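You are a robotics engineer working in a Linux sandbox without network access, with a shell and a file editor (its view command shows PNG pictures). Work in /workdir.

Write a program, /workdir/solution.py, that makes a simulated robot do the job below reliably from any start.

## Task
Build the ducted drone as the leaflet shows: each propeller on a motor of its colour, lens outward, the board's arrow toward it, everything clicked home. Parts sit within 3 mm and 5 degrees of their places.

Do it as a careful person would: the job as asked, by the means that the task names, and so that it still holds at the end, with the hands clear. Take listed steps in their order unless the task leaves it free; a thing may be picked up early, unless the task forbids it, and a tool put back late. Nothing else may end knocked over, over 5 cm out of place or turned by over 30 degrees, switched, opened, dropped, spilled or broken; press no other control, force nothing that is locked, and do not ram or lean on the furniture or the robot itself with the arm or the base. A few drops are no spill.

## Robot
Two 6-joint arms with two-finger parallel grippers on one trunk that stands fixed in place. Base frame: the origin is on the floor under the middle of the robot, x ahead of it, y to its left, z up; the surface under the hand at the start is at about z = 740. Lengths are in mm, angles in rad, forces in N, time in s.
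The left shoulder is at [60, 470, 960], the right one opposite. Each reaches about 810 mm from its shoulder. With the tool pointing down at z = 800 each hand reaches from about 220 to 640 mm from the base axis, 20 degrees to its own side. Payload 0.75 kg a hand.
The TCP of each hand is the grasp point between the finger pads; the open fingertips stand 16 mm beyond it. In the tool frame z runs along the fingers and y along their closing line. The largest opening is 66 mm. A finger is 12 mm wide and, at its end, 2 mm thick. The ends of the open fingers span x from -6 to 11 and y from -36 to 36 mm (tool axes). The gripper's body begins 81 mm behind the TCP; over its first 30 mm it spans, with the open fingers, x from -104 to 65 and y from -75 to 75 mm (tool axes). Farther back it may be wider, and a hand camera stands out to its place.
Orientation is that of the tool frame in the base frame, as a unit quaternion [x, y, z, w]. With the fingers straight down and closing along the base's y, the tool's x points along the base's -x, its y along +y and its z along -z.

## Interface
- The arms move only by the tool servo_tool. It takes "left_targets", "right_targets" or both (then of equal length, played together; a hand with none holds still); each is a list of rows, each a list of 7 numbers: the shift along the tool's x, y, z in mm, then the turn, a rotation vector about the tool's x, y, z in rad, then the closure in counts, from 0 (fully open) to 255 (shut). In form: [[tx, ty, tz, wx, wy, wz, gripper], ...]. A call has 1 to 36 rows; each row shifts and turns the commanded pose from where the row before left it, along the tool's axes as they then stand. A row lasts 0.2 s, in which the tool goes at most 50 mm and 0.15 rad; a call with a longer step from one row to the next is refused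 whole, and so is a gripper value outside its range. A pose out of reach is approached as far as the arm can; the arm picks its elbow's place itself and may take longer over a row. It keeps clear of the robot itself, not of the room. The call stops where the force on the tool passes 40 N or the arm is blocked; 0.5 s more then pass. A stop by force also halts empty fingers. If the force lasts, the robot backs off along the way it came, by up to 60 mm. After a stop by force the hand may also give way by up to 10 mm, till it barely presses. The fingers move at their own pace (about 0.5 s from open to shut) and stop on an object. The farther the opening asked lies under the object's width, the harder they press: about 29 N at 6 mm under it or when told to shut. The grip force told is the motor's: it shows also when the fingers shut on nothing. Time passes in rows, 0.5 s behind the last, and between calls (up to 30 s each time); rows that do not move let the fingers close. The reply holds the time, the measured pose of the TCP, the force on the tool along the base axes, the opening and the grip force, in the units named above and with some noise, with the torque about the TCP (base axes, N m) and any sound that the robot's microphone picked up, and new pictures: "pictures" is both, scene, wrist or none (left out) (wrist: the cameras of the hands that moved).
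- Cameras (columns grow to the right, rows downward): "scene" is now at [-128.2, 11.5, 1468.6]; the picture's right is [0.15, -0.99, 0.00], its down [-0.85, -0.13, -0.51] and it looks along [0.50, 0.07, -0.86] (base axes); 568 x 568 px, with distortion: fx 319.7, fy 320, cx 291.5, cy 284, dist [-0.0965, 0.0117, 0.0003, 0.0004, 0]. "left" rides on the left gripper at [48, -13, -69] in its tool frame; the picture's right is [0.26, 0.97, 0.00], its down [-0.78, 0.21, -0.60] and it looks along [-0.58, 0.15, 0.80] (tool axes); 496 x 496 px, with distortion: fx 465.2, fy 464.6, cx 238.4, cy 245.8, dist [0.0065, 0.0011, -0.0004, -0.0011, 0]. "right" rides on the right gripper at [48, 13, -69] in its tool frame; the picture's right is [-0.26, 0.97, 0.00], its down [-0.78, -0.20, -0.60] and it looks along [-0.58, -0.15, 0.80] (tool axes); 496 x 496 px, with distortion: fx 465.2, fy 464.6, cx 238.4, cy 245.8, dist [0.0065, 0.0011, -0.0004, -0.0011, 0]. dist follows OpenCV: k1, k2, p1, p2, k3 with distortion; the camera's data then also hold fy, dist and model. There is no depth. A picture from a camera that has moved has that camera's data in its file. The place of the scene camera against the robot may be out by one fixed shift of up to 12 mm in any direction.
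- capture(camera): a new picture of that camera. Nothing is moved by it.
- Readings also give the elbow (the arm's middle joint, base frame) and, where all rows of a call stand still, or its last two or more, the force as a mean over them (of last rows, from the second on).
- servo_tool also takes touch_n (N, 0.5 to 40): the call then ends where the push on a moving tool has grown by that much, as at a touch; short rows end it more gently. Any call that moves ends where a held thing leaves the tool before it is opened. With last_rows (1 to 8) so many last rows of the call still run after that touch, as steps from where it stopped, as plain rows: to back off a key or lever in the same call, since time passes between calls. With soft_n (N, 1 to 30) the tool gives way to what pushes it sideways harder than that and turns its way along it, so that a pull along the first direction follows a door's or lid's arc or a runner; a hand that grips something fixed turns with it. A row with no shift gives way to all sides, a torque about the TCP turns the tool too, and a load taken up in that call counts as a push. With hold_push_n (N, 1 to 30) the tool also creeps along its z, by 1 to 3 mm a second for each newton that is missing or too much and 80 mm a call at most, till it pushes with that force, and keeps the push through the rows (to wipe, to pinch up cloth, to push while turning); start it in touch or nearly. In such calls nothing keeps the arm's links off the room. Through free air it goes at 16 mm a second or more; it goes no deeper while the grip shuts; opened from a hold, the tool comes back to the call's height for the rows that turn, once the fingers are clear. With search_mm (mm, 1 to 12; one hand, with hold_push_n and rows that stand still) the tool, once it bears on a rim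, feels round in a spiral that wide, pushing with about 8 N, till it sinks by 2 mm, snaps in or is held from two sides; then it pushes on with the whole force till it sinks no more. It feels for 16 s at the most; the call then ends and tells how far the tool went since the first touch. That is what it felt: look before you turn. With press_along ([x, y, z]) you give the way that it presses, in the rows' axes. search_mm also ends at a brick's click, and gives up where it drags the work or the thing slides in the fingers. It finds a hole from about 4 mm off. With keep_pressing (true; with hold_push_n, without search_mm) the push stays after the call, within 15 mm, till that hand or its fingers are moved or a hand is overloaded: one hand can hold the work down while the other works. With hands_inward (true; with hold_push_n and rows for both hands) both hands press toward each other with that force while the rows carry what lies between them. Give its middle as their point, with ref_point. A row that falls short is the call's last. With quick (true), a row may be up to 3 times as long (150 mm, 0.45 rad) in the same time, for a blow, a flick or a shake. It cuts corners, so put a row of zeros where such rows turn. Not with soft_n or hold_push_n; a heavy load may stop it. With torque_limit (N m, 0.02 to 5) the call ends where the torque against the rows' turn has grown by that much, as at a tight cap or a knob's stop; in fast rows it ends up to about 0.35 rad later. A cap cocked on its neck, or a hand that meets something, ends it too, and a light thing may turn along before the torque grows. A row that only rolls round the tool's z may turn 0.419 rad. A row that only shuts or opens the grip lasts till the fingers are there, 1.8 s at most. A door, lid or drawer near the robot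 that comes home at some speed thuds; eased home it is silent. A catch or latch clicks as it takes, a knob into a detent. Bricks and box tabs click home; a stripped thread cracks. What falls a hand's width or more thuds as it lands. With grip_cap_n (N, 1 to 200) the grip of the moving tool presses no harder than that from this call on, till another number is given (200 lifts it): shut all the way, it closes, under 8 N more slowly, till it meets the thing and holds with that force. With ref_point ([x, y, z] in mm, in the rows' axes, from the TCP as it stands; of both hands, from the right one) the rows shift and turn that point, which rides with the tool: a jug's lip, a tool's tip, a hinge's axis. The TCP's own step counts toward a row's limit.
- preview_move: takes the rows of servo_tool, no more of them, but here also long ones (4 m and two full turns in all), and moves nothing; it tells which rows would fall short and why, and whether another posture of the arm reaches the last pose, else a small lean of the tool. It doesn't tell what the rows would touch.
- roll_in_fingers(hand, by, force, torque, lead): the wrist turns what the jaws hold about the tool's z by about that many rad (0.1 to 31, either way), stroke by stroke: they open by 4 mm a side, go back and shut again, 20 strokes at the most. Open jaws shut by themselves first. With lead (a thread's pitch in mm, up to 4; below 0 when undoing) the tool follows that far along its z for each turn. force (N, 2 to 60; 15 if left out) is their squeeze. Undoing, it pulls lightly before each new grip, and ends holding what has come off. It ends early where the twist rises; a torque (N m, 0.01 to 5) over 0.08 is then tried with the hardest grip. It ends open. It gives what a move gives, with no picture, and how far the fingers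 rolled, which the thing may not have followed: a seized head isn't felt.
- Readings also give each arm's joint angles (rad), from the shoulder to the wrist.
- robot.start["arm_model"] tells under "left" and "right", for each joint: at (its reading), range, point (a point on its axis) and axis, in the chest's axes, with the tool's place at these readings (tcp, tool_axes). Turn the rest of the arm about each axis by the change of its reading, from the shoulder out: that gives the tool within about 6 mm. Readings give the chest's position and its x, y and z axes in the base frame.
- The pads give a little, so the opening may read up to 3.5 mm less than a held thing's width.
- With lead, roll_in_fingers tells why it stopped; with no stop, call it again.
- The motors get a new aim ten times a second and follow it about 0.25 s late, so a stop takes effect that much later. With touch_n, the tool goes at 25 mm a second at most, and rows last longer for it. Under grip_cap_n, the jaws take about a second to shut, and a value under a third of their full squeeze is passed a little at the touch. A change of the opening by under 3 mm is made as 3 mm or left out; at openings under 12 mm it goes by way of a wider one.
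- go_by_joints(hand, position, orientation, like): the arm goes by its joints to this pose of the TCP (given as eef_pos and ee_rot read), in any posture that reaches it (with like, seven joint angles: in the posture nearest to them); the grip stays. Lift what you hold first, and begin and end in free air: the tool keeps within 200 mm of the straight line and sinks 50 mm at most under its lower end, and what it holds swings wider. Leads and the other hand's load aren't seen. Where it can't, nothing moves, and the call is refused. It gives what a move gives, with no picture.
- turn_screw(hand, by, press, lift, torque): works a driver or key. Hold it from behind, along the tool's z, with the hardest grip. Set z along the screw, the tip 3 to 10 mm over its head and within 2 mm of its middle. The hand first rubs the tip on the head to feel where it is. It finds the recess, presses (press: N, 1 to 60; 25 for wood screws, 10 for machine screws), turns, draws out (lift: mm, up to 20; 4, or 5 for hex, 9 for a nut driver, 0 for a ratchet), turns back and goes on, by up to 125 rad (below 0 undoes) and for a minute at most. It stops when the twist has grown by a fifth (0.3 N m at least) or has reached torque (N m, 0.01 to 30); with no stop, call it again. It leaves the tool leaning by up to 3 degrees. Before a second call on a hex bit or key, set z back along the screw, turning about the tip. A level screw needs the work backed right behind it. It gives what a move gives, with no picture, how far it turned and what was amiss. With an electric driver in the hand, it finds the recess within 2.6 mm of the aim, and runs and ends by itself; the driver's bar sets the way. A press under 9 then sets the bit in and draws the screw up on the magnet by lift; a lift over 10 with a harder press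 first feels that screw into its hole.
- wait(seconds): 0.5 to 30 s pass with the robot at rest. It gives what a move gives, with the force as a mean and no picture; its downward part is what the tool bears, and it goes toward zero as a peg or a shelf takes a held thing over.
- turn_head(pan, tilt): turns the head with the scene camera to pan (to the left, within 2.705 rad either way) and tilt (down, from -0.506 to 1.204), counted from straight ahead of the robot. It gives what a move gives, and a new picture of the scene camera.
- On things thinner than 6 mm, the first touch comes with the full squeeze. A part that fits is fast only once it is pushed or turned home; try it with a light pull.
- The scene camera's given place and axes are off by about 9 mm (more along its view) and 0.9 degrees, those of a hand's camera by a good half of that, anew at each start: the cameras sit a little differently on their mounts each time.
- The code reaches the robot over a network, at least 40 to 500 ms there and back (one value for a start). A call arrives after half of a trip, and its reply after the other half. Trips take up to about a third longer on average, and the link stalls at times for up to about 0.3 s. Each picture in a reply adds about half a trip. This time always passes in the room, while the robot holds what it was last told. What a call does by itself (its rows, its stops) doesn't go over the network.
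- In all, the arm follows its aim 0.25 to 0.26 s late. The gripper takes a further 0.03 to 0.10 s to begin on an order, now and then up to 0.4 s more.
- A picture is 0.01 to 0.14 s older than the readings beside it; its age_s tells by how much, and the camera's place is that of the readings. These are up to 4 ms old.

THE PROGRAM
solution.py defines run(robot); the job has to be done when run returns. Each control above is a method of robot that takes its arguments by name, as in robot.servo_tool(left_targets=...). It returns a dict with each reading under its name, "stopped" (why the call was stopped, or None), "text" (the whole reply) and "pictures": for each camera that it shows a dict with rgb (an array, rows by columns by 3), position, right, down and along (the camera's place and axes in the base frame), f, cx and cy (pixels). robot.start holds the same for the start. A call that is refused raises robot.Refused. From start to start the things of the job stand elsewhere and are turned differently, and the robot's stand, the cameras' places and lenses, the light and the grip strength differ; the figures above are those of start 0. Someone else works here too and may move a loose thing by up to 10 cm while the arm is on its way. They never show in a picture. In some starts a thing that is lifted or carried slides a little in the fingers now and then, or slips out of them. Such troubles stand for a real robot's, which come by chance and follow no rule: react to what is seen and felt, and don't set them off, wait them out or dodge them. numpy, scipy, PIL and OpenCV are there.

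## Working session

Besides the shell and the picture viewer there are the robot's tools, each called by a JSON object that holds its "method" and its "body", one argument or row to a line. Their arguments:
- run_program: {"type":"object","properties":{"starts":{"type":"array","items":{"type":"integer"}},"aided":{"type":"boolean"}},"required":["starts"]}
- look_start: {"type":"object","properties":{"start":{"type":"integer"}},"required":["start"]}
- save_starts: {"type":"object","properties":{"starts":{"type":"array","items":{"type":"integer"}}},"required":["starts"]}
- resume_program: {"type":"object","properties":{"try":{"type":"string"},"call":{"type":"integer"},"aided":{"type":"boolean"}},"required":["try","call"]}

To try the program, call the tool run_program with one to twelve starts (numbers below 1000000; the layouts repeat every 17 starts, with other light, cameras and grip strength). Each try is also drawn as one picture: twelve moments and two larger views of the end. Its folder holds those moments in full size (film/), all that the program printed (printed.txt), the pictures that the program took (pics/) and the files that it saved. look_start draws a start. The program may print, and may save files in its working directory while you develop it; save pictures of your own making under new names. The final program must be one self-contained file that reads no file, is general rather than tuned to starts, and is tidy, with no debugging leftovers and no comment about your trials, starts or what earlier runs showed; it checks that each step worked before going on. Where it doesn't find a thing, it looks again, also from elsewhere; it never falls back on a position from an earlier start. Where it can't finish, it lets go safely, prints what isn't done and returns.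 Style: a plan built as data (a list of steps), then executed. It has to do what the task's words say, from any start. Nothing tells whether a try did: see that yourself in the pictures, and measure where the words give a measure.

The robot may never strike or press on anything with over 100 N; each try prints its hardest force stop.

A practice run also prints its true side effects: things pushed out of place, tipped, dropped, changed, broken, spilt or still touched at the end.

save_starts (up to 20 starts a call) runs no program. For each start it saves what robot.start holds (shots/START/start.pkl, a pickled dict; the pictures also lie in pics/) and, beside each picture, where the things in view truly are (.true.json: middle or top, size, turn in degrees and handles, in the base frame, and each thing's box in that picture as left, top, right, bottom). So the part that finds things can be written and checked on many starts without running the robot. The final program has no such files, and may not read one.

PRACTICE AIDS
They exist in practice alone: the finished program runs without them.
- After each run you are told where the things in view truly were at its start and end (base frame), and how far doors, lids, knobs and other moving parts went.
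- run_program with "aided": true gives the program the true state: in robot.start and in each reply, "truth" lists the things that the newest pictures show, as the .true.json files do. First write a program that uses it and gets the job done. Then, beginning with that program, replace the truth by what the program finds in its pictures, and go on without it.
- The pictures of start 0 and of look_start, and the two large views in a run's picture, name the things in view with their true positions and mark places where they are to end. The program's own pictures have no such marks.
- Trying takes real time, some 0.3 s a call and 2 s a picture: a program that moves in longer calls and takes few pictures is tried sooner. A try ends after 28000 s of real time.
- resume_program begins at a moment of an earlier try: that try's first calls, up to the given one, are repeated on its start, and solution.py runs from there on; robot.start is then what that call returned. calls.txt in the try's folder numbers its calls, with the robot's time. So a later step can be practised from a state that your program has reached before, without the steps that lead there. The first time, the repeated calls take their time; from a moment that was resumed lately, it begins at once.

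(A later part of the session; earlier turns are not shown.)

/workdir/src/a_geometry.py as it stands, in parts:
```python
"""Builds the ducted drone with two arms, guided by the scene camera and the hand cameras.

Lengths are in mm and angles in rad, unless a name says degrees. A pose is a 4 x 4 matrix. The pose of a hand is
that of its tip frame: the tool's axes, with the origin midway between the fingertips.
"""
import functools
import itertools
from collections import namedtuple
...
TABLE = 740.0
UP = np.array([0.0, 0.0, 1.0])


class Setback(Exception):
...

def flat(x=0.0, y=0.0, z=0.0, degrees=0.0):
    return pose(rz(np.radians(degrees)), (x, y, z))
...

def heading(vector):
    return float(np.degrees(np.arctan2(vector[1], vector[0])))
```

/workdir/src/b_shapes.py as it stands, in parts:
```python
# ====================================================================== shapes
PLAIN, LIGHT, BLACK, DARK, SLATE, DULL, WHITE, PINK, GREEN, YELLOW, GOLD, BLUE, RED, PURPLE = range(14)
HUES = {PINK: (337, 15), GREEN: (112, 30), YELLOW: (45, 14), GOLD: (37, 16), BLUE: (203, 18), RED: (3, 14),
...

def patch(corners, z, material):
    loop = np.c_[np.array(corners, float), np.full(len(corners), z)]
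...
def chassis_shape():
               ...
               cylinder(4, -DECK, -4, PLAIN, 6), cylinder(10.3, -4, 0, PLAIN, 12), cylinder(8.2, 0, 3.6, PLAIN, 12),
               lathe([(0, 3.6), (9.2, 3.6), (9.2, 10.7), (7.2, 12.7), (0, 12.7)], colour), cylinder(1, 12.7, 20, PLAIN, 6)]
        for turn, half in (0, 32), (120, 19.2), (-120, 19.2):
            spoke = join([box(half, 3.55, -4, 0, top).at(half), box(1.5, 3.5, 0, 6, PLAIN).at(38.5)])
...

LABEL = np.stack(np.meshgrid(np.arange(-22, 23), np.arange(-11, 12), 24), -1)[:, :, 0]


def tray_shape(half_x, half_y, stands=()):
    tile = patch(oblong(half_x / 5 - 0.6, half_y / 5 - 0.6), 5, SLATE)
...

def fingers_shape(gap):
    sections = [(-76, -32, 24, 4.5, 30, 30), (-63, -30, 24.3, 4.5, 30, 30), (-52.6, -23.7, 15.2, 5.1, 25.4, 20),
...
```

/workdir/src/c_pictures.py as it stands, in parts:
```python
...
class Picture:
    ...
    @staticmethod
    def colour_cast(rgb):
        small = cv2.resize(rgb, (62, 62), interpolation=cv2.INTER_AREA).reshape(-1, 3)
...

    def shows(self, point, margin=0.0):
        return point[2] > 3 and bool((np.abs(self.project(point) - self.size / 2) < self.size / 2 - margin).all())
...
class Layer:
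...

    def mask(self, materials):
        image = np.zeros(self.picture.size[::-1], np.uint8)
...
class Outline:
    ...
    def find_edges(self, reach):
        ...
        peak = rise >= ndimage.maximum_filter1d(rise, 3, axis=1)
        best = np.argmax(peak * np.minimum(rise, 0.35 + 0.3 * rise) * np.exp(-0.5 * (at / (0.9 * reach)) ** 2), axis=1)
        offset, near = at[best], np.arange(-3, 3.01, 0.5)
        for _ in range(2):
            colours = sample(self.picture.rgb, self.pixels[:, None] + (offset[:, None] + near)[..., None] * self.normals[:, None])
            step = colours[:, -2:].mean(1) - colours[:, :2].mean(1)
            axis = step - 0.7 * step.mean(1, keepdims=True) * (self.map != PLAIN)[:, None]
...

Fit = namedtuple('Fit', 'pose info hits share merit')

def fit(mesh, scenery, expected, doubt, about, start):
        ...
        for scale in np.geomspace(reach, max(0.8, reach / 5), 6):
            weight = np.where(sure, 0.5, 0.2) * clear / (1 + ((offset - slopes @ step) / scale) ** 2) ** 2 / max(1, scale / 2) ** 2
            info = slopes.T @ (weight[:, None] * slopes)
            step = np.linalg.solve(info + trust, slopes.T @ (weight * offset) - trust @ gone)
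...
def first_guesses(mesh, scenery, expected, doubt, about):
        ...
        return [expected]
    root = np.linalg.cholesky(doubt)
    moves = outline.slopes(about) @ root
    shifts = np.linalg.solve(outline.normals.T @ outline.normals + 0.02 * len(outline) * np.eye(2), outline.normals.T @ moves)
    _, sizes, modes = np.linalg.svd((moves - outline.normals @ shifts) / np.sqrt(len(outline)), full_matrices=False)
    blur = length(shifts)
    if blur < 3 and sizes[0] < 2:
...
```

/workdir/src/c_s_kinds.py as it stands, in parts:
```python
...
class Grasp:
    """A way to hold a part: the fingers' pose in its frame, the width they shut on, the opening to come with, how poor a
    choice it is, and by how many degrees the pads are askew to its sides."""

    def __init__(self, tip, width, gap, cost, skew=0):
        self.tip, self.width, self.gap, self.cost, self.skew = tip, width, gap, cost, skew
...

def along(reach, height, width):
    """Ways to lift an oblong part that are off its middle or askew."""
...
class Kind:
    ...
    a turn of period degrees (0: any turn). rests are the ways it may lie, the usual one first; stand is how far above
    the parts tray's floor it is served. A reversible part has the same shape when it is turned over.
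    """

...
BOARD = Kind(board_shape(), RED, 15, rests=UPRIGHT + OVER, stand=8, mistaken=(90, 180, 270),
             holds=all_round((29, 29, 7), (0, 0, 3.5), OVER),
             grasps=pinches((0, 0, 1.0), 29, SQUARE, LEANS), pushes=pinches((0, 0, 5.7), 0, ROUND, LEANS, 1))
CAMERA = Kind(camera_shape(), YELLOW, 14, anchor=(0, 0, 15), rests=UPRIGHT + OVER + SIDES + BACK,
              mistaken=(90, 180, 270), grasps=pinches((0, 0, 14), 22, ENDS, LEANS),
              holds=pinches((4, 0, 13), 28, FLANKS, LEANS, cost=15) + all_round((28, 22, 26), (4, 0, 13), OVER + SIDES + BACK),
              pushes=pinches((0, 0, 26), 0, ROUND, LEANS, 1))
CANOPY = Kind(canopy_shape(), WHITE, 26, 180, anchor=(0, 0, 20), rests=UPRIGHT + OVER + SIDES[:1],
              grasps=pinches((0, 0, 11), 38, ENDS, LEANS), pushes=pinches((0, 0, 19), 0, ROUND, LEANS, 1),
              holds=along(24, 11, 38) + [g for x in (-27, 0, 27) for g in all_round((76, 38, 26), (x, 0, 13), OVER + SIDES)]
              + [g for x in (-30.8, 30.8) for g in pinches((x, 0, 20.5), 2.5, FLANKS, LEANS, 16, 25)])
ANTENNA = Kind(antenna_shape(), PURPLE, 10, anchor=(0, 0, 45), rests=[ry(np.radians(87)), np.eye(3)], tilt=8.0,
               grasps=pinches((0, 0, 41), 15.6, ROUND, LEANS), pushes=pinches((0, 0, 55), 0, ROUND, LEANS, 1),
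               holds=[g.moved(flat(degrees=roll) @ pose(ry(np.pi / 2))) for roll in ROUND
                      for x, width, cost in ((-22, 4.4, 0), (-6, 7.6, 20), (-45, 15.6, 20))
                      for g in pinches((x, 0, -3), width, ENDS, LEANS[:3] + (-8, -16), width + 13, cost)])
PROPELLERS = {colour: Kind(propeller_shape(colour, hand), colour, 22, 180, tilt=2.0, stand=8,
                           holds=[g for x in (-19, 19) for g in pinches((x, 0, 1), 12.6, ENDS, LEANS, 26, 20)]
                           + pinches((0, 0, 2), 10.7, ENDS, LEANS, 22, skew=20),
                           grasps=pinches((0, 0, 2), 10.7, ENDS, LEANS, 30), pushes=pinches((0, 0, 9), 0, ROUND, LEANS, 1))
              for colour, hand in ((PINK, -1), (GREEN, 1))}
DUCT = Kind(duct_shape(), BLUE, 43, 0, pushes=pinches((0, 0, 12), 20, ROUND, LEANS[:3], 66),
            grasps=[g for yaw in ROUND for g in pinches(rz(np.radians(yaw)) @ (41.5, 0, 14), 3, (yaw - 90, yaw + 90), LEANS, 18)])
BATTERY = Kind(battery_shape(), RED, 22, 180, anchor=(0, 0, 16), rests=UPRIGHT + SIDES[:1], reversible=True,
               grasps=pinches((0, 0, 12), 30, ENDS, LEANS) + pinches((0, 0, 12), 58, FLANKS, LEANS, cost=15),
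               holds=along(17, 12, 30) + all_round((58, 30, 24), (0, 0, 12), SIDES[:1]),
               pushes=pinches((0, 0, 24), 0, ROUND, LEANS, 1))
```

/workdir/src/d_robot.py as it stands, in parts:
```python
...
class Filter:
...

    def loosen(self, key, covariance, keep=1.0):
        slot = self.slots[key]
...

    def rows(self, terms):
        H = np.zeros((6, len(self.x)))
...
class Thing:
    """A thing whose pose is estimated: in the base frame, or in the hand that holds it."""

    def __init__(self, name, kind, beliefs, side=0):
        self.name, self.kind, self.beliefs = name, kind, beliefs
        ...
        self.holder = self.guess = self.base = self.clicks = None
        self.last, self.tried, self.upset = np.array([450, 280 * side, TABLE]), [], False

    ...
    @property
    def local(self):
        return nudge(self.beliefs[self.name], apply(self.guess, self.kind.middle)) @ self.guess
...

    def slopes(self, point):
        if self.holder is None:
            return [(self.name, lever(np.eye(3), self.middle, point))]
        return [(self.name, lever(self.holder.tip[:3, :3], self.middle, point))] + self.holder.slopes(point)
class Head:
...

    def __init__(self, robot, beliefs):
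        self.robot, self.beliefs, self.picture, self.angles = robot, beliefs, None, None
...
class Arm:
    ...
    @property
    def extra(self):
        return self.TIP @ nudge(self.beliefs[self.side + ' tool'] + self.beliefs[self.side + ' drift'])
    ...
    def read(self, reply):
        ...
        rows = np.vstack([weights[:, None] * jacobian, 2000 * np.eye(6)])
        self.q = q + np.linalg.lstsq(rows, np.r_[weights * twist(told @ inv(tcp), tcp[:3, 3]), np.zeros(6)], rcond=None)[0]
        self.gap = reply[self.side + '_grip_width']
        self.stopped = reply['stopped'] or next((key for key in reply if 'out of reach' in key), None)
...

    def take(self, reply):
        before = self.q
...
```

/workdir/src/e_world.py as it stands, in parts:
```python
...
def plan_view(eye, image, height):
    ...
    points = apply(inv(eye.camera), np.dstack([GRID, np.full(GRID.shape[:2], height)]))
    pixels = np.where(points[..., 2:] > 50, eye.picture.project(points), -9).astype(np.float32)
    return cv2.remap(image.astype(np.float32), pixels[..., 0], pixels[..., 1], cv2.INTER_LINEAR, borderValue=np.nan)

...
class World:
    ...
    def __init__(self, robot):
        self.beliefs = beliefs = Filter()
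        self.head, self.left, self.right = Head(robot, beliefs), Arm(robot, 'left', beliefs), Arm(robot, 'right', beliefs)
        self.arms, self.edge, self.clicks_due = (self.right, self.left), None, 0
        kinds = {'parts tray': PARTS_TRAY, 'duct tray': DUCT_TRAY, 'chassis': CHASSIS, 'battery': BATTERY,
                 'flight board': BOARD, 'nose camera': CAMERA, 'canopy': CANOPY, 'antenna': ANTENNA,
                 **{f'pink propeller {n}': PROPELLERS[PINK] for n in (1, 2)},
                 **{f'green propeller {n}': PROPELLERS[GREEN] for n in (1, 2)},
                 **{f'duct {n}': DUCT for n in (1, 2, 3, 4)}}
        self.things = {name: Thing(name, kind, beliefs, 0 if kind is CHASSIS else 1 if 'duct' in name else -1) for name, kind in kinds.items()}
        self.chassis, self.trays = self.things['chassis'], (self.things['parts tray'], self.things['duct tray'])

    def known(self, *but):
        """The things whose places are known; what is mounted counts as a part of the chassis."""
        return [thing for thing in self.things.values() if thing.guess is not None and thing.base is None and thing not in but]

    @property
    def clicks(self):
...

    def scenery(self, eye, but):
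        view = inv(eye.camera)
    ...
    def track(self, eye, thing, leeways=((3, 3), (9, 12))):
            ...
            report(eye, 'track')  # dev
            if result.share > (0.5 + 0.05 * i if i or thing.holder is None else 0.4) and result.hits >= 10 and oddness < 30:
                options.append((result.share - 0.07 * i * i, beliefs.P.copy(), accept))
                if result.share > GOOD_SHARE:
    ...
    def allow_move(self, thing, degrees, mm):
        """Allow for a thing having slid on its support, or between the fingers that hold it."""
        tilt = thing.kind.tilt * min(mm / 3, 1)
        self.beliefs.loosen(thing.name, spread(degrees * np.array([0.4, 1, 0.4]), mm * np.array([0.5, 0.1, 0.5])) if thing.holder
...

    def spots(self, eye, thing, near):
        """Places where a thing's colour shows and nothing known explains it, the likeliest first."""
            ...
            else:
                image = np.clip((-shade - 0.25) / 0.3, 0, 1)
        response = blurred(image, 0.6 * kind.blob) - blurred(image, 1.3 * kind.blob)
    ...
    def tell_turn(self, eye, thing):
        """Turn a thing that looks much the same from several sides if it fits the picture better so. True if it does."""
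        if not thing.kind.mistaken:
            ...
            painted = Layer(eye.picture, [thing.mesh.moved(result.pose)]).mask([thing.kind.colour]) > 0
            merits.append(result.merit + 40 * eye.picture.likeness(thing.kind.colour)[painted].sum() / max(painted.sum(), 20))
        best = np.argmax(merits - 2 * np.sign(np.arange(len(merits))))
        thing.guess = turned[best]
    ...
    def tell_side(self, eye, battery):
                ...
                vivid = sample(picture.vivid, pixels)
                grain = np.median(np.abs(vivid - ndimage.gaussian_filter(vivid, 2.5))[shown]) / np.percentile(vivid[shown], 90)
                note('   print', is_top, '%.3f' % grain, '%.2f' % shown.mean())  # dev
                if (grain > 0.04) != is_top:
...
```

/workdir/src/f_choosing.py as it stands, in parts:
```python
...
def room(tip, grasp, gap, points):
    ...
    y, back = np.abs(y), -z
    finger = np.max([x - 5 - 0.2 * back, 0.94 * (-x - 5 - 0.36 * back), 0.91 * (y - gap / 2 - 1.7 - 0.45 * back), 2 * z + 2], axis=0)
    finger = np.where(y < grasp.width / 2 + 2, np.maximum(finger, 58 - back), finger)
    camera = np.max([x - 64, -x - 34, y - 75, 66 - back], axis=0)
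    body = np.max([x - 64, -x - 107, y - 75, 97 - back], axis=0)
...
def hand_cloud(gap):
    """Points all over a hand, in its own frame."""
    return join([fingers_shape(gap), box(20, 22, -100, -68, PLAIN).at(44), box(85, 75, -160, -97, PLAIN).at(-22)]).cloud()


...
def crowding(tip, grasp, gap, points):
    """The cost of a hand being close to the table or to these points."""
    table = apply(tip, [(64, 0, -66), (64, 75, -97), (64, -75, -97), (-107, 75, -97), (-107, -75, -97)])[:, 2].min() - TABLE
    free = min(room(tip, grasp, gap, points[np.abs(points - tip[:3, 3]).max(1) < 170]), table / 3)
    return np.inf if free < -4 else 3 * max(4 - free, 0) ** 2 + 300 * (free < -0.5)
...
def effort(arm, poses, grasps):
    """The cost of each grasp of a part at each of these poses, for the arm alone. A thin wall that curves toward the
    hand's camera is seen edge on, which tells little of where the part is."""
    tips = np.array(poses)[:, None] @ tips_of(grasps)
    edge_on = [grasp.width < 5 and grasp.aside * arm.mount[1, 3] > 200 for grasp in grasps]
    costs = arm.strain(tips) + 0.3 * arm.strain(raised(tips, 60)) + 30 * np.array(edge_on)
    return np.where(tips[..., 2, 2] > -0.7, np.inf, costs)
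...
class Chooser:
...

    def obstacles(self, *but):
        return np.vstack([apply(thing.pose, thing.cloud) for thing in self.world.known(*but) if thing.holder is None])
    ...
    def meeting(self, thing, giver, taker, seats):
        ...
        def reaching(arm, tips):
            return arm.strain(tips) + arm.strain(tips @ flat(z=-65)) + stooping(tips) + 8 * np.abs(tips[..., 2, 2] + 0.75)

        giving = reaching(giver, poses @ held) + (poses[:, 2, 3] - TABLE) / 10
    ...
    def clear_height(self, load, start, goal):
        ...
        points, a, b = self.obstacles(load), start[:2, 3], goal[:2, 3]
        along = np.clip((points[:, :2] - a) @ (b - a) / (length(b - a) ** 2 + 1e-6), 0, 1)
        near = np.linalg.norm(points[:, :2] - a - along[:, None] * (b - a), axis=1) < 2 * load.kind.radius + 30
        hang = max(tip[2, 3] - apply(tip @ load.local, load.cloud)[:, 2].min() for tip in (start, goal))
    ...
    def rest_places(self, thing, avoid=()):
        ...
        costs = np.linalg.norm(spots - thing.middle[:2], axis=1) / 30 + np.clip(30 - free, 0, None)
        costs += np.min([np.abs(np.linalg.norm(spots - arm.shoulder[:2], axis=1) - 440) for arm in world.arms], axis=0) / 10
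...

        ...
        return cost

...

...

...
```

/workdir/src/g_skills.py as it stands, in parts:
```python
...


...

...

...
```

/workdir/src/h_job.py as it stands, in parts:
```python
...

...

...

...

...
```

```bash
cd /workdir; cat > t23.py <<'E'
import sys,glob,replay,numpy as np,time
S=replay.module('/tmp/main_dev.py')
for n in sys.argv[1:]:
    b=S.Builder(replay.Replay(n)); w=b.world
    for arm in w.arms: w.track(arm,arm.fingers,()); arm.jump(b.home(arm))
    b.overview(); w.measure_edge(); mid=np.array([450,0,740.])
    print(n)
    for k in 'duct 1','parts tray','chassis','pink propeller 1':
        print('  ',k,[tuple(map(int,s[:2])) for s in w.spots(w.head,w.things[k],mid)])
E
python t23.py 020_start38 021_start34 022_start55 022_start63 021_start50 025_start77
```

```text
020_start38
   duct 1 [(430, 192), (530, 202), (345, 175), (520, 332), (377, 337), (797, -27)]
   parts tray [(447, 252), (517, -25), (150, -50), (487, -297), (797, -57)]
   chassis [(530, -75), (490, 27), (475, -292), (745, -50)]
   pink propeller 1 [(437, -7), (592, -35), (375, -252), (325, -355), (745, -77)]
021_start34
   duct 1 [(467, 250), (537, 277), (347, 285), (397, 357), (572, 405), (222, 102)]
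   parts tray [(505, 47), (487, -232), (150, 57), (475, 347)]
   chassis [(432, 57), (555, 47), (457, -212), (280, -130), (777, 32)]
   pink propeller 1 [(450, -15), (550, 115), (387, -162), (337, -265)]
022_start55
   duct 1 [(450, 202), (552, 212), (365, 187), (545, 345), (347, 310), (405, 347)]
   parts tray [(532, -17), (470, 265), (150, -17), (495, -287), (797, -50)]
   chassis [(547, -65), (507, 35), (482, -282), (765, -45)]
   pink propeller 1 [(452, 0), (607, -30), (382, -235), (332, -335)]
022_start63
   duct 1 [(455, 167), (550, 192), (372, 142), (420, 290), (340, 262), (515, 322)]
   parts tray [(457, 227), (507, -52), (150, -62), (490, -340)]
   chassis [(507, 7), (500, -102), (510, -315), (757, -167)]
   pink propeller 1 [(437, 0), (562, -95), (392, -272), (345, -370)]
021_start50
   duct 1 [(405, 317), (512, 330), (322, 295), (505, 465), (750, 250), (305, 437)]
   parts tray [(455, -167), (477, 95), (150, 85), (440, 380), (797, 280)]
   chassis [(415, 120), (520, 97), (472, -162), (740, 62), (242, -270), (732, 285)]
   pink propeller 1 [(407, 50), (342, -105), (525, 162), (292, -205), (422, -97), (745, 42)]
025_start77
   duct 1 [(447, 275), (517, 297), (337, 290), (537, 425), (362, 402), (412, 455)]
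   parts tray [(472, -222), (500, 87), (150, 47), (450, 360), (797, -52)]
   chassis [(445, 85), (547, 85), (495, -222), (737, -50), (535, -272), (497, -107)]
   pink propeller 1 [(447, 20), (370, -162), (540, 150), (342, -272), (737, -72), (797, 130)]
```

```bash
cd /workdir; cat > e1.py <<'E'
from ed import *
cut('h_job.py', "        for thing in sorted(world.things.values()", "    def place_chassis", '''        parts_tray, duct_tray = world.trays
        blue = world.spots(world.head, world.things['duct 1'], duct_tray.last)
        duct_tray.last = np.median(blue or [duct_tray.last], axis=0)
        for thing in duct_tray, world.chassis, parts_tray:
            if not self.found_from_overview(thing):
                self.locate(thing)
        for thing in world.things.values():
            if thing.guess is None:
                thing.last = (duct_tray if thing.kind is DUCT else parts_tray).middle
                self.found_from_overview(thing)
        world.orient_tray()

''')
cut('e_world.py', "        kinds = {'parts tray'", "    def known(", '''        kinds = {'parts tray': PARTS_TRAY, 'duct tray': DUCT_TRAY, 'chassis': CHASSIS,
                 **{f'duct {n}': DUCT for n in (1, 2, 3, 4)},
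                 'battery': BATTERY, 'flight board': BOARD, 'nose camera': CAMERA, 'canopy': CANOPY, 'antenna': ANTENNA,
                 **{f'pink propeller {n}': PROPELLERS[PINK] for n in (1, 2)},
                 **{f'green propeller {n}': PROPELLERS[GREEN] for n in (1, 2)}}
        self.things = {name: Thing(name, kind, beliefs) for name, kind in kinds.items()}
        self.chassis, self.trays = self.things['chassis'], (self.things['parts tray'], self.things['duct tray'])

''')
sub('e_world.py', "image = np.clip((-shade - 0.25) / 0.3, 0, 1)", "image = np.clip((-shade - 0.25) / 0.3, 0, 1) * ~covered([SLATE], 5)")
sub('d_robot.py', "beliefs, side=0):", "beliefs):")
sub('d_robot.py', "np.array([450, 280 * side, TABLE])", "AHEAD")
sub('a_geometry.py', "UP = np.array([0.0, 0.0, 1.0])\n", "UP = np.array([0.0, 0.0, 1.0])\nAHEAD = np.array([450.0, 0.0, TABLE])\n")
E
python e1.py; cat > t22.py <<'E'
import sys,glob,replay,numpy as np,time,re
S=replay.module('/tmp/main_dev.py')
runs=sorted(g.split('/')[1] for g in glob.glob('runs/02[0125]_*')+glob.glob('runs/01[46]_*'))[int(sys.argv[1])::2]
import json
def truth(n):
    k=int(n.split('start')[1])%17
    J=json.load(open(glob.glob('shots/%d/pics/*scene.true.json'%k)[0])); J=J if isinstance(J,list) else J.get('things',J)
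    g=lambda key:[np.array(t['middle'][:2]) for t in J if key in str(t.get('name',t.get('what')))][0]
    return g('duct tray'),g('chassis'),g('parts tray')
for n in runs:
    b=S.Builder(replay.Replay(n)); w=b.world
    try:
        for arm in w.arms: w.track(arm,arm.fingers,()); arm.jump(b.home(arm))
        b.overview()
    except replay.Done: continue
    w.measure_edge(); r=[]; p,d=w.trays
    d.last=np.median(w.spots(w.head,w.things['duct 1'],d.last),axis=0)
    for t,T in zip((d,w.chassis,p),truth(n)):
        sp=w.spots(w.head,t,t.last); rank=int(np.argmin([np.linalg.norm(s[:2]-T) for s in sp]))
        ok=b.found_by(w.head,t,t.last)
        r.append((rank,*map(int,np.round(t.middle[:2]-T)),round(S.DEBUG['result'].share,2)) if ok else None)
    print(n,r,flush=True)
E
head -c 600 shots/0/pics/*scene.true.json; (python t22.py 0 > /tmp/a0 2>&1 &  python t22.py 1  > /tmp/a1 2>&1; wait); cat /tmp/a0 /tmp/a1 | cut -c1-200
```

```text
{"time_s": 0.0, "things": [{"name": "ducted drone chassis", "centre": [485.0, 48.0, 753.0], "size": [213.0, 180.0, 26.0], "yaw": -91.0, "tilt": 0, "foot_top_z": [740.0, 766.0], "box": [269, 205, 345, 258]}, {"name": "flight board", "centre": [445.0, -141.0, 756.0], "size": [29.0, 29.0, 7.0], "yaw": -90.0, "tilt": 0, "foot_top_z": [753.0, 760.0], "box": [368, 241, 378, 251]}, {"name": "duct", "centre": [401.0, 406.0, 757.0], "size": [86.0, 86.0, 24.0], "yaw": -107.0, "tilt": 0, "foot_top_z": [745.0, 769.0], "box": [165, 222, 196, 251]}, {"name": "small green propeller", "centre": [330.0, -151.0Traceback (most recent call last):
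  File "/workdir/t22.py", line 18, in <module>
    for t,T in zip((d,w.chassis,p),truth(n)):
                                   ~~~~~^^^
  File "/workdir/t22.py", line 9, in truth
    return g('duct tray'),g('chassis'),g('parts tray')
           ~^^^^^^^^^^^^^
  File "/workdir/t22.py", line 8, in <lambda>
    g=lambda key:[np.array(t['middle'][:2]) for t in J if key in str(t.get('name',t.get('what')))][0]
                           ~^^^^^^^^^^
KeyError: 'middle'
Traceback (most recent call last):
  File "/workdir/t22.py", line 18, in <module>
    for t,T in zip((d,w.chassis,p),truth(n)):
                                   ~~~~~^^^
  File "/workdir/t22.py", line 9, in truth
    return g('duct tray'),g('chassis'),g('parts tray')
           ~^^^^^^^^^^^^^
  File "/workdir/t22.py", line 8, in <lambda>
    g=lambda key:[np.array(t['middle'][:2]) for t in J if key in str(t.get('name',t.get('what')))][0]
                           ~^^^^^^^^^^
KeyError: 'middle'
```

```bash
cd /workdir; sed -i "s/t\['middle'\]/t['centre']/" t22.py; (python t22.py 0 > /tmp/a0 2>&1 &  python t22.py 1  > /tmp/a1 2>&1; wait); cat /tmp/a0 /tmp/a1 | tr -d ',' | cut -c1-200
```

```text
014_start1 [(0 7 -16 0.99) (0 7 -17 0.97) (0 6 -16 0.98)]
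014_start16 [(0 -8 20 0.96) (1 -7 19 1.0) (0 -4 18 0.99)]
014_start4 [(0 15 17 0.99) (1 16 17 0.92) (0 16 16 0.99)]
Traceback (most recent call last):
  File "/workdir/t22.py" line 18 in <module>
    for tT in zip((dw.chassisp)truth(n)):
                                   ~~~~~^^^
  File "/workdir/t22.py" line 9 in truth
    return g('duct tray')g('chassis')g('parts tray')
           ~^^^^^^^^^^^^^
  File "/workdir/t22.py" line 8 in <lambda>
    g=lambda key:[np.array(t['centre'][:2]) for t in J if key in str(t.get('name't.get('what')))][0]
                 ~~~~~~~~~~~~~~~~~~~~~~~~~~~~~~~~~~~~~~~~~~~~~~~~~~~~~~~~~~~~~~~~~~~~~~~~~~~~~~~~~^^^
IndexError: list index out of range
014_start13 [(0 0 1 1.0) (0 4 1 0.95) (0 5 1 1.0)]
014_start2 [(0 18 -10 0.99) (1 16 -11 1.0) (0 14 -11 0.92)]
014_start5 [(0 11 6 0.98) (1 15 6 0.92) (1 19 7 0.99)]
014_start8 [(0 -16 9 1.0) (2 -15 10 1.0) (0 -11 8 0.96)]
016_start18 [(0 -9 5 0.97) (0 -4 5 0.95) (0 4 6 0.98)]
016_start24 [(0 -14 -8 0.99) (0 -12 -9 0.95) (0 -8 -8 0.96)]
016_start27 [(0 -8 -13 1.0) (1 -8 -14 0.97) (0 -8 -13 0.99)]
016_start29 [(0 17 12 1.0) (1 13 12 0.94) (0 12 12 0.96)]
Traceback (most recent call last):
  File "/workdir/t22.py" line 18 in <module>
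    for tT in zip((dw.chassisp)truth(n)):
                                   ~~~~~^^^
  File "/workdir/t22.py" line 9 in truth
    return g('duct tray')g('chassis')g('parts tray')
           ~^^^^^^^^^^^^^
  File "/workdir/t22.py" line 8 in <lambda>
    g=lambda key:[np.array(t['centre'][:2]) for t in J if key in str(t.get('name't.get('what')))][0]
                 ~~~~~~~~~~~~~~~~~~~~~~~~~~~~~~~~~~~~~~~~~~~~~~~~~~~~~~~~~~~~~~~~~~~~~~~~~~~~~~~~~^^^
IndexError: list index out of range
```

```bash
cd /workdir; python - <<'E'
s=open('t22.py').read()
s=s.replace("J=json.load(open(glob.glob('shots/%d/pics/*scene.true.json'%k)[0])); J=J if isinstance(J,list) else J.get('things',J)","J=[t for f in glob.glob('shots/%d/pics/*.true.json'%k) for t in json.load(open(f))['things']]")
s=s.replace("if key in str(t.get('name',t.get('what')))][0]","if key in t['name']].__add__([np.array([450,330 if key=='duct tray' else -250])])[0]")
open('t22.py','w').write(s)
E
(python t22.py 0 > /tmp/a0 2>&1 &  python t22.py 1  > /tmp/a1 2>&1; wait); cat /tmp/a0 /tmp/a1 | tr -d ',' | cut -c5-200 | paste - -
```

```text
start1 [(0 7 -16 0.99) (0 7 -17 0.97) (0 6 -16 0.98)]	start16 [(0 -8 20 0.96) (1 -7 19 1.0) (0 -4 18 0.99)]
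start4 [(0 15 17 0.99) (1 16 17 0.92) (0 16 16 0.99)]	start6 [(0 -11 4 0.98) (2 -5 15 0.85) (0 0 14 0.95)]
start17 [(0 0 -1 1.0) (1 -6 -4 0.95) (0 -9 -3 0.99)]	start20 [(0 4 -11 1.0) (2 4 -12 0.89) (0 1 -11 0.98)]
start26 [(0 6 -3 0.99) (0 8 -3 0.96) (0 8 -1 0.97)]	start28 [(0 -15 22 0.98) (1 -13 23 0.96) (0 -7 21 0.97)]
start31 [(0 -8 1 1.0) (1 -4 0 0.93) (0 0 2 0.97)]	start35 [(0 -2 -17 0.97) (0 2 -18 0.98) (0 6 -16 0.98)]
start38 [(0 -2 0 1.0) (0 1 0 0.91) (0 1 0 0.99)]	start42 [(0 5 3 1.0) (0 3 3 0.95) (0 5 2 0.94)]
start48 [(0 -11 12 1.0) (1 -15 10 0.96) (0 -15 11 0.98)]	start34 [(0 5 2 1.0) (1 1 -1 0.91) (0 -6 1 1.0)]
start39 [(0 -3 -2 0.99) (0 1 -2 1.0) (1 6 -1 0.99)]	start44 [(0 -8 6 1.0) (1 -7 5 0.98) (0 -6 7 0.97)]
start46 [(0 -7 16 0.99) (1 0 18 1.0) (0 9 17 0.95)]	start50 [(0 10 11 0.95) (0 3 9 1.0) (0 0 8 1.0)]
start60 [(0 17 -4 1.0) (0 11 -6 0.93) (0 7 -5 1.0)]	start54 [(0 4 5 1.0) (1 5 4 1.0) (0 0 5 0.99)]
start56 [(0 0 12 1.0) (2 0 10 1.0) (0 3 11 0.98)]	start58 [(0 6 -12 1.0) (0 6 -13 1.0) (0 8 -12 0.96)]
start62 [(0 3 -1 0.96) (1 -1 -3 0.96) (0 -3 -2 0.95)]	start68 [(0 -2 -2 0.99) (0 0 -2 1.0) (0 1 -1 1.0)]
start70 [(0 11 1 0.98) (0 7 -1 0.98) (0 4 -1 0.94)]	start72 [(0 15 -14 1.0) (1 12 -15 0.94) (0 9 -14 0.98)]
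start74 [(0 5 -9 1.0) (2 9 2 1.0) (0 11 2 0.98)]	start76 [(0 8 -6 0.99) (1 12 -4 0.92) (0 16 -5 0.93)]
start13 [(0 0 1 1.0) (0 4 1 0.95) (0 5 1 1.0)]	start2 [(0 18 -10 0.99) (1 16 -11 1.0) (0 14 -11 0.92)]
start5 [(0 11 6 0.98) (1 15 6 0.92) (1 19 7 0.99)]	start8 [(0 -16 9 1.0) (2 -15 10 1.0) (0 -11 8 0.96)]
start18 [(0 -9 5 0.97) (0 -4 5 0.95) (0 4 6 0.98)]	start24 [(0 -14 -8 0.99) (0 -12 -9 0.95) (0 -8 -8 0.96)]
start27 [(0 -8 -13 1.0) (1 -8 -14 0.97) (0 -8 -13 0.99)]	start29 [(0 17 12 1.0) (1 13 12 0.94) (0 12 12 0.96)]
start32 [(0 -1 14 1.0) (0 2 -4 1.0) (0 3 -4 1.0)]	start36 [(0 -5 -1 0.99) (0 -6 -2 1.0) (0 -6 -1 0.93)]
start40 [(0 -1 13 0.99) (0 2 24 0.95) (0 5 23 0.99)]	start43 [(0 -19 -8 1.0) (1 -17 -8 0.92) (0 -13 -8 1.0)]
start49 [(0 4 24 1.0) (1 8 7 0.91) (0 11 5 1.0)]	start37 [(0 -21 10 0.99) (1 -22 9 1.0) (0 -22 8 0.98)]
start41 [(0 -9 11 0.99) (1 -6 10 0.87) (0 -1 10 0.97)]	start45 [(0 2 0 0.99) (1 -1 -2 0.96) (0 0 -2 0.98)]
start47 [(0 -1 19 1.0) (0 1 18 0.94) (0 0 17 0.99)]	start52 [(0 8 -20 0.98) (0 9 -20 0.95) (0 10 -18 0.99)]
start66 [(0 -10 14 1.0) (0 -4 -5 0.94) (0 -3 -4 1.0)]	start55 [(0 17 7 0.99) (0 13 6 1.0) (0 10 4 0.99)]
start57 [(0 3 10 0.96) (0 8 22 1.0) (0 13 21 0.99)]	start59 [(0 7 4 1.0) (1 8 4 0.88) (0 10 3 0.93)]
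start63 [(0 9 -9 1.0) (0 10 -10 0.89) (1 10 -8 0.95)]	start69 [(0 -3 7 1.0) (2 -4 6 0.97) (0 -3 7 0.98)]
start71 [(0 3 8 1.0) (1 2 7 0.96) (0 2 7 0.97)]	start73 [(0 -4 2 0.99) (2 -3 2 0.94) (1 3 1 0.97)]
start75 [(0 9 -1 0.99) (0 12 -1 0.91) (0 17 -1 0.97)]	start77 [(0 -4 6 0.99) (1 -5 5 1.0) (0 -5 5 0.99)]
```

```bash
cd /workdir; cat > e1.py <<'E'
from ed import *
def doc(p, head, text):
    indent = ' ' * (len(head.split('\n')[-1]) - len(head.split('\n')[-1].lstrip()) + 4) if '\n' not in head else None
    sub(p, head + '\n', head + '\n' + indent + '"""' + text + '"""\n')

A, B, C, K, D, W, F, G, H = 'a_geometry.py b_shapes.py c_pictures.py c_s_kinds.py d_robot.py e_world.py f_choosing.py g_skills.py h_job.py'.split()
sub(A, '''"""Builds the ducted drone with two arms, guided by the scene camera and the hand cameras.

''', '''"""Builds the ducted drone with two arms, guided by the scene camera and the hand cameras.

The job is the list PLAN at the end of this file. Things are found by laying models of their shapes on the edges in the
pictures; one Kalman filter holds their poses together with the errors of the arms' readings and of the cameras' places.
A part counts as fitted once it is seen in its seat and, where it has a catch, was heard to click.

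''')
doc(A, 'def flat(x=0.0, y=0.0, z=0.0, degrees=0.0):', 'An upright pose.')
doc(A, 'def heading(vector):', 'The compass direction of a vector, in degrees.')
doc(B, 'def patch(corners, z, material):', 'A level polygon.')
doc(B, 'def tray_shape(half_x, half_y, stands=()):', 'A tray, made of small pieces so that it can be drawn when a part of it lies behind a camera.')
doc(B, 'def fingers_shape(gap):', 'Both fingers at this opening, in the tip frame.')
sub(B, '''               lathe([(0, 3.6), (9.2, 3.6), (9.2, 10.7), (7.2, 12.7), (0, 12.7)], colour), cylinder(1, 12.7, 20, PLAIN, 6)]''',
'''               lathe([(0, 3.6), (9.2, 3.6), (9.2, 10.7), (7.2, 12.7), (0, 12.7)], colour),
               cylinder(1, 12.7, 20, PLAIN, 6)]''')
sub(B, 'PLAIN, LIGHT, BLACK,', '# Materials. The borders of a PLAIN one are only looked for against a colour. HUES gives hue and width in degrees.\nPLAIN, LIGHT, BLACK,')
sub(B, 'LABEL = np.stack', '# Points all over the printed face of the battery.\nLABEL = np.stack')

doc(C, '    def colour_cast(rgb):', 'The tint of what is nearly grey in a picture.')
doc(C, '    def shows(self, point, margin=0.0):', "Whether a point in the camera's frame lies so many pixels inside the picture.")
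doc(C, '    def mask(self, materials):', 'The pixels that faces of these materials cover.')
sub(C, '''        best = np.argmax(peak * np.minimum(rise, 0.35 + 0.3 * rise) * np.exp(-0.5 * (at / (0.9 * reach)) ** 2), axis=1)
''', '''        best = np.argmax(peak * np.minimum(rise, 0.35 + 0.3 * rise) * np.exp(-0.5 * (at / (0.9 * reach)) ** 2), axis=1)
''')
sub(C, '''            colours = sample(self.picture.rgb, self.pixels[:, None] + (offset[:, None] + near)[..., None] * self.normals[:, None])
''', '''            across = (offset[:, None] + near)[..., None] * self.normals[:, None]
            colours = sample(self.picture.rgb, self.pixels[:, None] + across)
''')
sub(C, '''            weight = np.where(sure, 0.5, 0.2) * clear / (1 + ((offset - slopes @ step) / scale) ** 2) ** 2 / max(1, scale / 2) ** 2
''', '''            stray = (1 + ((offset - slopes @ step) / scale) ** 2) ** 2
            weight = np.where(sure, 0.5, 0.2) * clear / stray / max(1, scale / 2) ** 2
''')
sub(C, '''    shifts = np.linalg.solve(outline.normals.T @ outline.normals + 0.02 * len(outline) * np.eye(2), outline.normals.T @ moves)
    _, sizes, modes = np.linalg.svd((moves - outline.normals @ shifts) / np.sqrt(len(outline)), full_matrices=False)
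''', '''    shifts = np.linalg.solve(normals.T @ normals + 0.02 * len(outline) * np.eye(2), normals.T @ moves)
    _, sizes, modes = np.linalg.svd((moves - normals @ shifts) / np.sqrt(len(outline)), full_matrices=False)
''')
sub(C, "    root = np.linalg.cholesky(doubt)\n", "    root, normals = np.linalg.cholesky(doubt), outline.normals\n")
sub(C, "Fit = namedtuple(", "# info is the fit's information matrix, hits the outline's points that lie on edges, share their part of all.\nFit = namedtuple(")

cut(K, '    """A way to hold a part', '    def __init__(self, tip', '''    """A way to hold a part.

    tip is the fingers' pose in the part's frame, width what they shut on and gap the opening to come with; cost tells
    how poor a choice it is, and skew by how many degrees the pads are askew to the part's sides.
    """

''')
sub(K, '''the parts tray's floor it is served. A reversible part has the same shape when it is turned over.
''', '''the parts tray's floor it is served, and tilt by how many degrees it may lean. mistaken are the turns after which
    it looks nearly the same. A reversible part has the same shape when it is turned over. It is fitted by one of its
    grasps, moved by one of its holds and pressed home by one of its pushes.
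''')
cut(K, "CAMERA = Kind(", None, '''CAMERA = Kind(camera_shape(), YELLOW, 14, anchor=(0, 0, 15), rests=UPRIGHT + OVER + SIDES + BACK,
              mistaken=(90, 180, 270), grasps=pinches((0, 0, 14), 22, ENDS, LEANS),
              holds=pinches((4, 0, 13), 28, FLANKS, LEANS, cost=15)
              + all_round((28, 22, 26), (4, 0, 13), OVER + SIDES + BACK),
              pushes=pressing_at(26))
CANOPY = Kind(canopy_shape(), WHITE, 26, 180, anchor=(0, 0, 20), rests=UPRIGHT + OVER + SIDES[:1],
              grasps=pinches((0, 0, 11), 38, ENDS, LEANS),
              holds=along(24, 11, 38)
              + [g for x in (-27, 0, 27) for g in all_round((76, 38, 26), (x, 0, 13), OVER + SIDES)]
              + [g for x in (-30.8, 30.8) for g in pinches((x, 0, 20.5), 2.5, FLANKS, LEANS, 16, 25)],
              pushes=pressing_at(19))
ANTENNA = Kind(antenna_shape(), PURPLE, 10, anchor=(0, 0, 45), rests=[ry(np.radians(87)), np.eye(3)], tilt=8.0,
               grasps=pinches((0, 0, 41), 15.6, ROUND, LEANS),
               holds=[g.moved(flat(degrees=roll) @ pose(ry(np.pi / 2))) for roll in ROUND
                      for x, width, cost in ((-22, 4.4, 0), (-6, 7.6, 20), (-45, 15.6, 20))
                      for g in pinches((x, 0, -3), width, ENDS, LEANS[:3] + (-8, -16), width + 13, cost)],
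               pushes=pressing_at(55))
PROPELLERS = {colour: Kind(propeller_shape(colour, hand), colour, 22, 180, tilt=2.0, stand=8,
                           grasps=pinches((0, 0, 2), 10.7, ENDS, LEANS, 30),
                           holds=[g for x in (-19, 19) for g in pinches((x, 0, 1), 12.6, ENDS, LEANS, 26, 20)]
                           + pinches((0, 0, 2), 10.7, ENDS, LEANS, 22, skew=20),
                           pushes=pressing_at(9))
              for colour, hand in ((PINK, -1), (GREEN, 1))}
DUCT = Kind(duct_shape(), BLUE, 43, 0,
            grasps=[g for yaw in ROUND
                    for g in pinches(rz(np.radians(yaw)) @ (41.5, 0, 14), 3, (yaw - 90, yaw + 90), LEANS, 18)],
            pushes=pinches((0, 0, 12), 20, ROUND, LEANS[:3], 66))
BATTERY = Kind(battery_shape(), RED, 22, 180, anchor=(0, 0, 16), rests=UPRIGHT + SIDES[:1], reversible=True,
               grasps=pinches((0, 0, 12), 30, ENDS, LEANS) + pinches((0, 0, 12), 58, FLANKS, LEANS, cost=15),
               holds=along(17, 12, 30) + all_round((58, 30, 24), (0, 0, 12), SIDES[:1]),
               pushes=pressing_at(24))


''')
sub(K, '''             holds=all_round((29, 29, 7), (0, 0, 3.5), OVER),
             grasps=pinches((0, 0, 1.0), 29, SQUARE, LEANS), pushes=pinches((0, 0, 5.7), 0, ROUND, LEANS, 1))''',
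'''             grasps=pinches((0, 0, 1.0), 29, SQUARE, LEANS),
             holds=all_round((29, 29, 7), (0, 0, 3.5), OVER),
             pushes=pressing_at(5.7))''')
sub(K, 'def along(reach', '''def pressing_at(height):
    """Ways to press with shut fingers on the middle of a part."""
    return pinches((0, 0, height), 0, ROUND, LEANS, 1)


def along(reach''')

doc(D, '    def loosen(self, key, covariance, keep=1.0):', 'Keep a share of what is known of a group, and add to its doubt.')
doc(D, '    def rows(self, terms):', 'The slopes of some groups, laid out over all unknowns.')
doc(D, '    def local(self):', 'The pose in the frame of the hand that holds it, else in the base frame.')
sub(D, '''    def slopes(self, point):
        if self.holder is None:''', '''    def slopes(self, point):
        """How the thing turns round a point and shifts with each group of unknowns."""
        if self.holder is None:''')
sub(D, '''    def slopes(self, point):
        tcp, jacobian''', '''    def slopes(self, point):
        """How the hand turns round a point and shifts with each group of unknowns."""
        tcp, jacobian''')
sub(D, '''    """A thing whose pose is estimated: in the base frame, or in the hand that holds it."""
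''', '''    """A thing whose pose is estimated: in the base frame, in the hand that holds it, or on the base it is mounted to.

    last is where to begin looking for it, tried lists the grasps used on it, upset tells that it may have fallen
    over, and clicks is how many clicks had been heard before it was fitted.
    """
''')
doc(D, '    def extra(self):', 'From the TCP as read to the fingertips as they truly stand.')
doc(D, '    def take(self, reply):', 'Take in the readings, sounds and picture that a move gave.')
sub(D, '''        self.q = q + np.linalg.lstsq(rows, np.r_[weights * twist(told @ inv(tcp), tcp[:3, 3]), np.zeros(6)], rcond=None)[0]
''', '''        errors = np.r_[weights * twist(told @ inv(tcp), tcp[:3, 3]), np.zeros(6)]
        self.q = q + np.linalg.lstsq(rows, errors, rcond=None)[0]
''')

sub(W, "np.float32)\n    return cv2.remap(image.astype(np.float32), pixels[..., 0]", "np.float32)\n    return cv2.remap(image.astype(np.float32), pixels[..., 0]")
sub(W, '''        self.head, self.left, self.right = Head(robot, beliefs), Arm(robot, 'left', beliefs), Arm(robot, 'right', beliefs)
''', '''        self.head = Head(robot, beliefs)
        self.left, self.right = Arm(robot, 'left', beliefs), Arm(robot, 'right', beliefs)
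''')
sub(W, '''        return [thing for thing in self.things.values() if thing.guess is not None and thing.base is None and thing not in but]
''', '''        return [thing for thing in self.things.values()
                if thing.guess is not None and thing.base is None and thing not in but]
''')
doc(W, '    def scenery(self, eye, but):', 'All that is known, but for one thing, as a camera should see it.')
sub(W, '''            if result.share > (0.5 + 0.05 * i if i or thing.holder is None else 0.4) and result.hits >= 10 and oddness < 30:
''', '''            needed = 0.5 + 0.05 * i if i or thing.holder is None else 0.4
            if result.share > needed and result.hits >= 10 and oddness < 30:
''')
cut(W, "        tilt = thing.kind.tilt * min(mm / 3, 1)", "    def spots(", '''        if thing.holder:
            doubt = spread(degrees * np.array([0.4, 1, 0.4]), mm * np.array([0.5, 0.1, 0.5]))
        else:
            tilt = thing.kind.tilt * min(mm / 3, 1)
            doubt = spread((tilt, tilt, degrees), (mm, mm, tilt))
        self.beliefs.loosen(thing.name, doubt)

''')
sub(W, '''        """Turn a thing that looks much the same from several sides if it fits the picture better so. True if it does."""''',
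'''        """Turn a thing that looks much the same from several sides if it fits the picture better so. True if so."""''')
sub(W, '''            merits.append(result.merit + 40 * eye.picture.likeness(thing.kind.colour)[painted].sum() / max(painted.sum(), 20))
''', '''            coloured = eye.picture.likeness(thing.kind.colour)[painted].sum()
            merits.append(result.merit + 40 * coloured / max(painted.sum(), 20))
''')
sub(W, '''                grain = np.median(np.abs(vivid - ndimage.gaussian_filter(vivid, 2.5))[shown]) / np.percentile(vivid[shown], 90)
''', '''                detail = np.abs(vivid - ndimage.gaussian_filter(vivid, 2.5))
                grain = np.median(detail[shown]) / np.percentile(vivid[shown], 90)
''')

sub(F, '''    finger = np.max([x - 5 - 0.2 * back, 0.94 * (-x - 5 - 0.36 * back), 0.91 * (y - gap / 2 - 1.7 - 0.45 * back), 2 * z + 2], axis=0)
''', '''    finger = np.max([x - 5 - 0.2 * back, 0.94 * (-x - 5 - 0.36 * back),
                     0.91 * (y - gap / 2 - 1.7 - 0.45 * back), 2 * z + 2], axis=0)
''')
sub(F, '''    return join([fingers_shape(gap), box(20, 22, -100, -68, PLAIN).at(44), box(85, 75, -160, -97, PLAIN).at(-22)]).cloud()
''', '''    camera, body = box(20, 22, -100, -68, PLAIN).at(44), box(85, 75, -160, -97, PLAIN).at(-22)
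    return join([fingers_shape(gap), camera, body]).cloud()
''')
sub(F, '''    table = apply(tip, [(64, 0, -66), (64, 75, -97), (64, -75, -97), (-107, 75, -97), (-107, -75, -97)])[:, 2].min() - TABLE
''', '''    corners = [(64, 0, -66), (64, 75, -97), (64, -75, -97), (-107, 75, -97), (-107, -75, -97)]
    table = apply(tip, corners)[:, 2].min() - TABLE
''')
sub(F, '''    """The cost of each grasp of a part at each of these poses, for the arm alone. A thin wall that curves toward the
    hand's camera is seen edge on, which tells little of where the part is."""
''', '''    """The cost of each grasp of a part at each of these poses, for the arm alone.

    A thin wall that curves toward the hand's camera is seen edge on, which tells little of where the part is.
    """
''')
doc(F, '    def obstacles(self, *but):', 'Points all over the things on the table.')
sub(F, '''        along = np.clip((points[:, :2] - a) @ (b - a) / (length(b - a) ** 2 + 1e-6), 0, 1)
        near = np.linalg.norm(points[:, :2] - a - along[:, None]''', '''        share = np.clip((points[:, :2] - a) @ (b - a) / (length(b - a) ** 2 + 1e-6), 0, 1)
        near = np.linalg.norm(points[:, :2] - a - share[:, None]''')
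sub(F, '''            return arm.strain(tips) + arm.strain(tips @ flat(z=-65)) + stooping(tips) + 8 * np.abs(tips[..., 2, 2] + 0.75)
''', '''            strain = arm.strain(tips) + arm.strain(tips @ flat(z=-65))
            return strain + stooping(tips) + 8 * np.abs(tips[..., 2, 2] + 0.75)
''')
sub(F, '''        costs += np.min([np.abs(np.linalg.norm(spots - arm.shoulder[:2], axis=1) - 440) for arm in world.arms], axis=0) / 10
''', '''        reaches = np.array([np.linalg.norm(spots - arm.shoulder[:2], axis=1) for arm in world.arms])
        costs += np.abs(reaches - 440).min(0) / 10
''')
sub(F, '''        poses = [flat(*spots[i], world.floor(np.r_[spots[i], TABLE]), yaw) @ level for i in chosen for yaw in range(0, 360, 30)]
''', '''        poses = [flat(*spots[i], world.floor(np.r_[spots[i], TABLE]), yaw) @ level
                 for i in chosen for yaw in range(0, 360, 30)]
''')
cut(F, "        for kind, seat in (BOARD, flat", "        return cost\n", '''        for kind, x, z in (BOARD, 0, DECK), (CAMERA, NOSE, DECK), (CANOPY, 0, DECK), (BATTERY, 0, POCKET):
            costs = effort(right, poses @ flat(x, z=z), kind.grasps) + grasp_costs(kind.grasps)
            cost += np.minimum(costs.min(1), 80)
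''')
sub(F, '''        goals = np.array(list(itertools.product(np.arange(280, 480, 10), np.arange(-150, 150, 10), yaw + np.arange(-45, 46, 15))))
        loose = world.known(chassis, *world.trays)
''', '''        turns = yaw + np.arange(-45, 46, 15)
        goals = np.array(list(itertools.product(range(280, 480, 10), range(-150, 150, 10), turns)))
        loose = [thing for thing in world.known(chassis, *world.trays) if length(thing.middle - chassis.middle) < 400]
''')
sub(F, '''        turned = np.exp(1j * np.radians(steps[..., 2:])) * np.array([a + 1j * b for a, b in [*MOTORS, (35, 0), (-35, 0)]])
''', '''        centres = np.array([complex(*centre) for centre in (*MOTORS, (35, 0), (-35, 0))])
        turned = np.exp(1j * np.radians(steps[..., 2:])) * centres
''')
sub(F, '''[(thing, clearance([thing]) < 5) for thing in loose if length(thing.middle - chassis.middle) < 400]''', '''[(thing, clearance([thing]) < 5) for thing in loose]''')
sub(F, '''        extra = (np.clip(18 - free, 0, None) * 0.6 + np.abs(goals[:, 2] - yaw) / 15 + sum(15 * hit for _, hit in blocked))[usable]
''', '''        extra = np.clip(18 - free, 0, None) * 0.6 + np.abs(goals[:, 2] - yaw) / 15 + sum(15 * hit for _, hit in blocked)
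        extra = extra[usable]
''')

sub(G, "Seat = namedtuple('Seat', 'pose entry turns clicks')\nLOOSE = 7.0\n", """# A part's pose on the chassis, the height over it at which the part begins to enter, the turns in degrees in which it
# fits, and whether it has a catch. A part that rests on its catch lies less than LOOSE mm too high.
Seat = namedtuple('Seat', 'pose entry turns clicks')
LOOSE = 7.0
""")
doc(G, '    def home(arm):', "Where a hand waits, out of the other's way and of the scene camera's view.")
doc(G, '    def overview(self, pan=0.0):', 'Take a scene picture with the hands out of the way.')
doc(G, '    def pick(self, arm, thing, grasp):', 'Grip a thing, lift it and see that it has come along.')
sub(G, '''        if thing.guess is not None or any(arm.picture.fresh and self.found_by(arm, thing, thing.last) for arm in self.world.arms):
            return
''', '''        eyes = [arm for arm in self.world.arms if arm.picture.fresh]
        if thing.guess is not None or any(self.found_by(eye, thing, thing.last) for eye in eyes):
            return
''')
sub(G, '''        if thing.kind.radius > 40 < thing.kind.blob or thing is world.chassis:
            if self.found_by(world.head, thing, thing.last):
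                return True
''', '''        if (thing.kind.blob > 40 or thing is world.chassis) and self.found_by(world.head, thing, thing.last):
            return True
''')
sub(G, '''        cost, _, grasp, meeting = self.chooser''', '''        _, _, grasp, meeting = self.chooser''')
sub(G, "note('meeting', cost, describe", "note('meeting', describe")
sub(G, '''        return thing.holder is None and length(off[3:5]) < 3 and off[5] < height and length(off[:3]) < np.radians(1.5 + 1.2 * height)
''', '''        straight = length(off[:3]) < np.radians(1.5 + 1.2 * height)
        return thing.holder is None and straight and length(off[3:5]) < 3 and off[5] < height
''')
doc(G, '    def clicked(self, thing):', 'Whether a click was heard, and not undone by a pop, since the work on this part began.')
sub(G, '''        """Get a held part into its seat. Distance is what the camera tells worst, so later tries aim nearer and farther."""''',
'''        """Get a held part into its seat. The camera tells distance worst, so further tries aim nearer and farther."""''')
sub(G, '''        """Line a held part up just over its seat and lower it, with a firmer push if it sticks. True if it has entered."""''',
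'''        """Line a held part up just over its seat and lower it, with a firmer push if it sticks. True if it enters."""''')

doc(H, '    def survey(self):', 'Find the trays, the chassis and as many of the parts as show.')
doc(H, '    def place_chassis(self):', 'Slide the chassis to where both hands can work on it, if that is worth the while.')
doc(H, '    def seats(self, seat):', 'The poses in which a part may end.')
doc(H, '    def fit(self, name, seat):', 'Take a part, put it into its seat, press it home and check it.')
cut(H, "PLAN += [(f'fit {name}'", "PLAN += [('fit the battery'", '''PROPELLER_NAMES = 'pink propeller 1', 'green propeller 1', 'green propeller 2', 'pink propeller 2'
''')
cut(H, "ATTEMPTS = 8", "def run(", '''ATTEMPTS = 8
PROPELLER_NAMES = 'pink propeller 1', 'green propeller 1', 'green propeller 2', 'pink propeller 2'
PLAN = [
    ('look over the table', Builder.survey, ()),
    ('slide the chassis within easy reach', Builder.place_chassis, ()),
    ('fit the flight board', Builder.fit, ('flight board', Seat(flat(z=DECK), 11, (0,), False))),
    ('fit the nose camera', Builder.fit, ('nose camera', Seat(flat(NOSE, z=DECK), 5.2, (0,), True))),
    ('fit the canopy', Builder.fit, ('canopy', Seat(flat(z=DECK), 11, ENDS, True))),
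    ('fit the antenna', Builder.fit, ('antenna', Seat(flat(TAIL, z=DECK), 9, ROUND, True))),
    *[(f'fit {name}', Builder.fit, (name, Seat(flat(*motor, BELL_TOP), 7, ROUND, True)))
      for name, motor in zip(PROPELLER_NAMES, MOTORS)],
    *[(f'fit duct {n}', Builder.fit, (f'duct {n}', Seat(flat(*motor, DECK), 20, ROUND, True)))
      for n, motor in enumerate(MOTORS, 1)],
    ('fit the battery', Builder.fit, ('battery', Seat(flat(z=POCKET), 7.2, ENDS, True))),
]


''')
doc(H, 'def run(robot):', 'Carry out the plan step by step, as far as it goes, and tell what is left undone.')
E
cp -r src /tmp/src_before_fmt; python e1.py && awk 'length>120 && !/# dev$/ {print FILENAME":"FNR": "length": "$0}' src/*.py; ./mk.sh ""; echo built
```

```text
src/f_choosing.py:213: 121:         cost = stretch(left, (TAIL, 0)) * 2 + sum(stretch(right, motor) + 0.7 * stretch(left, motor) for motor in MOTORS)
built
```

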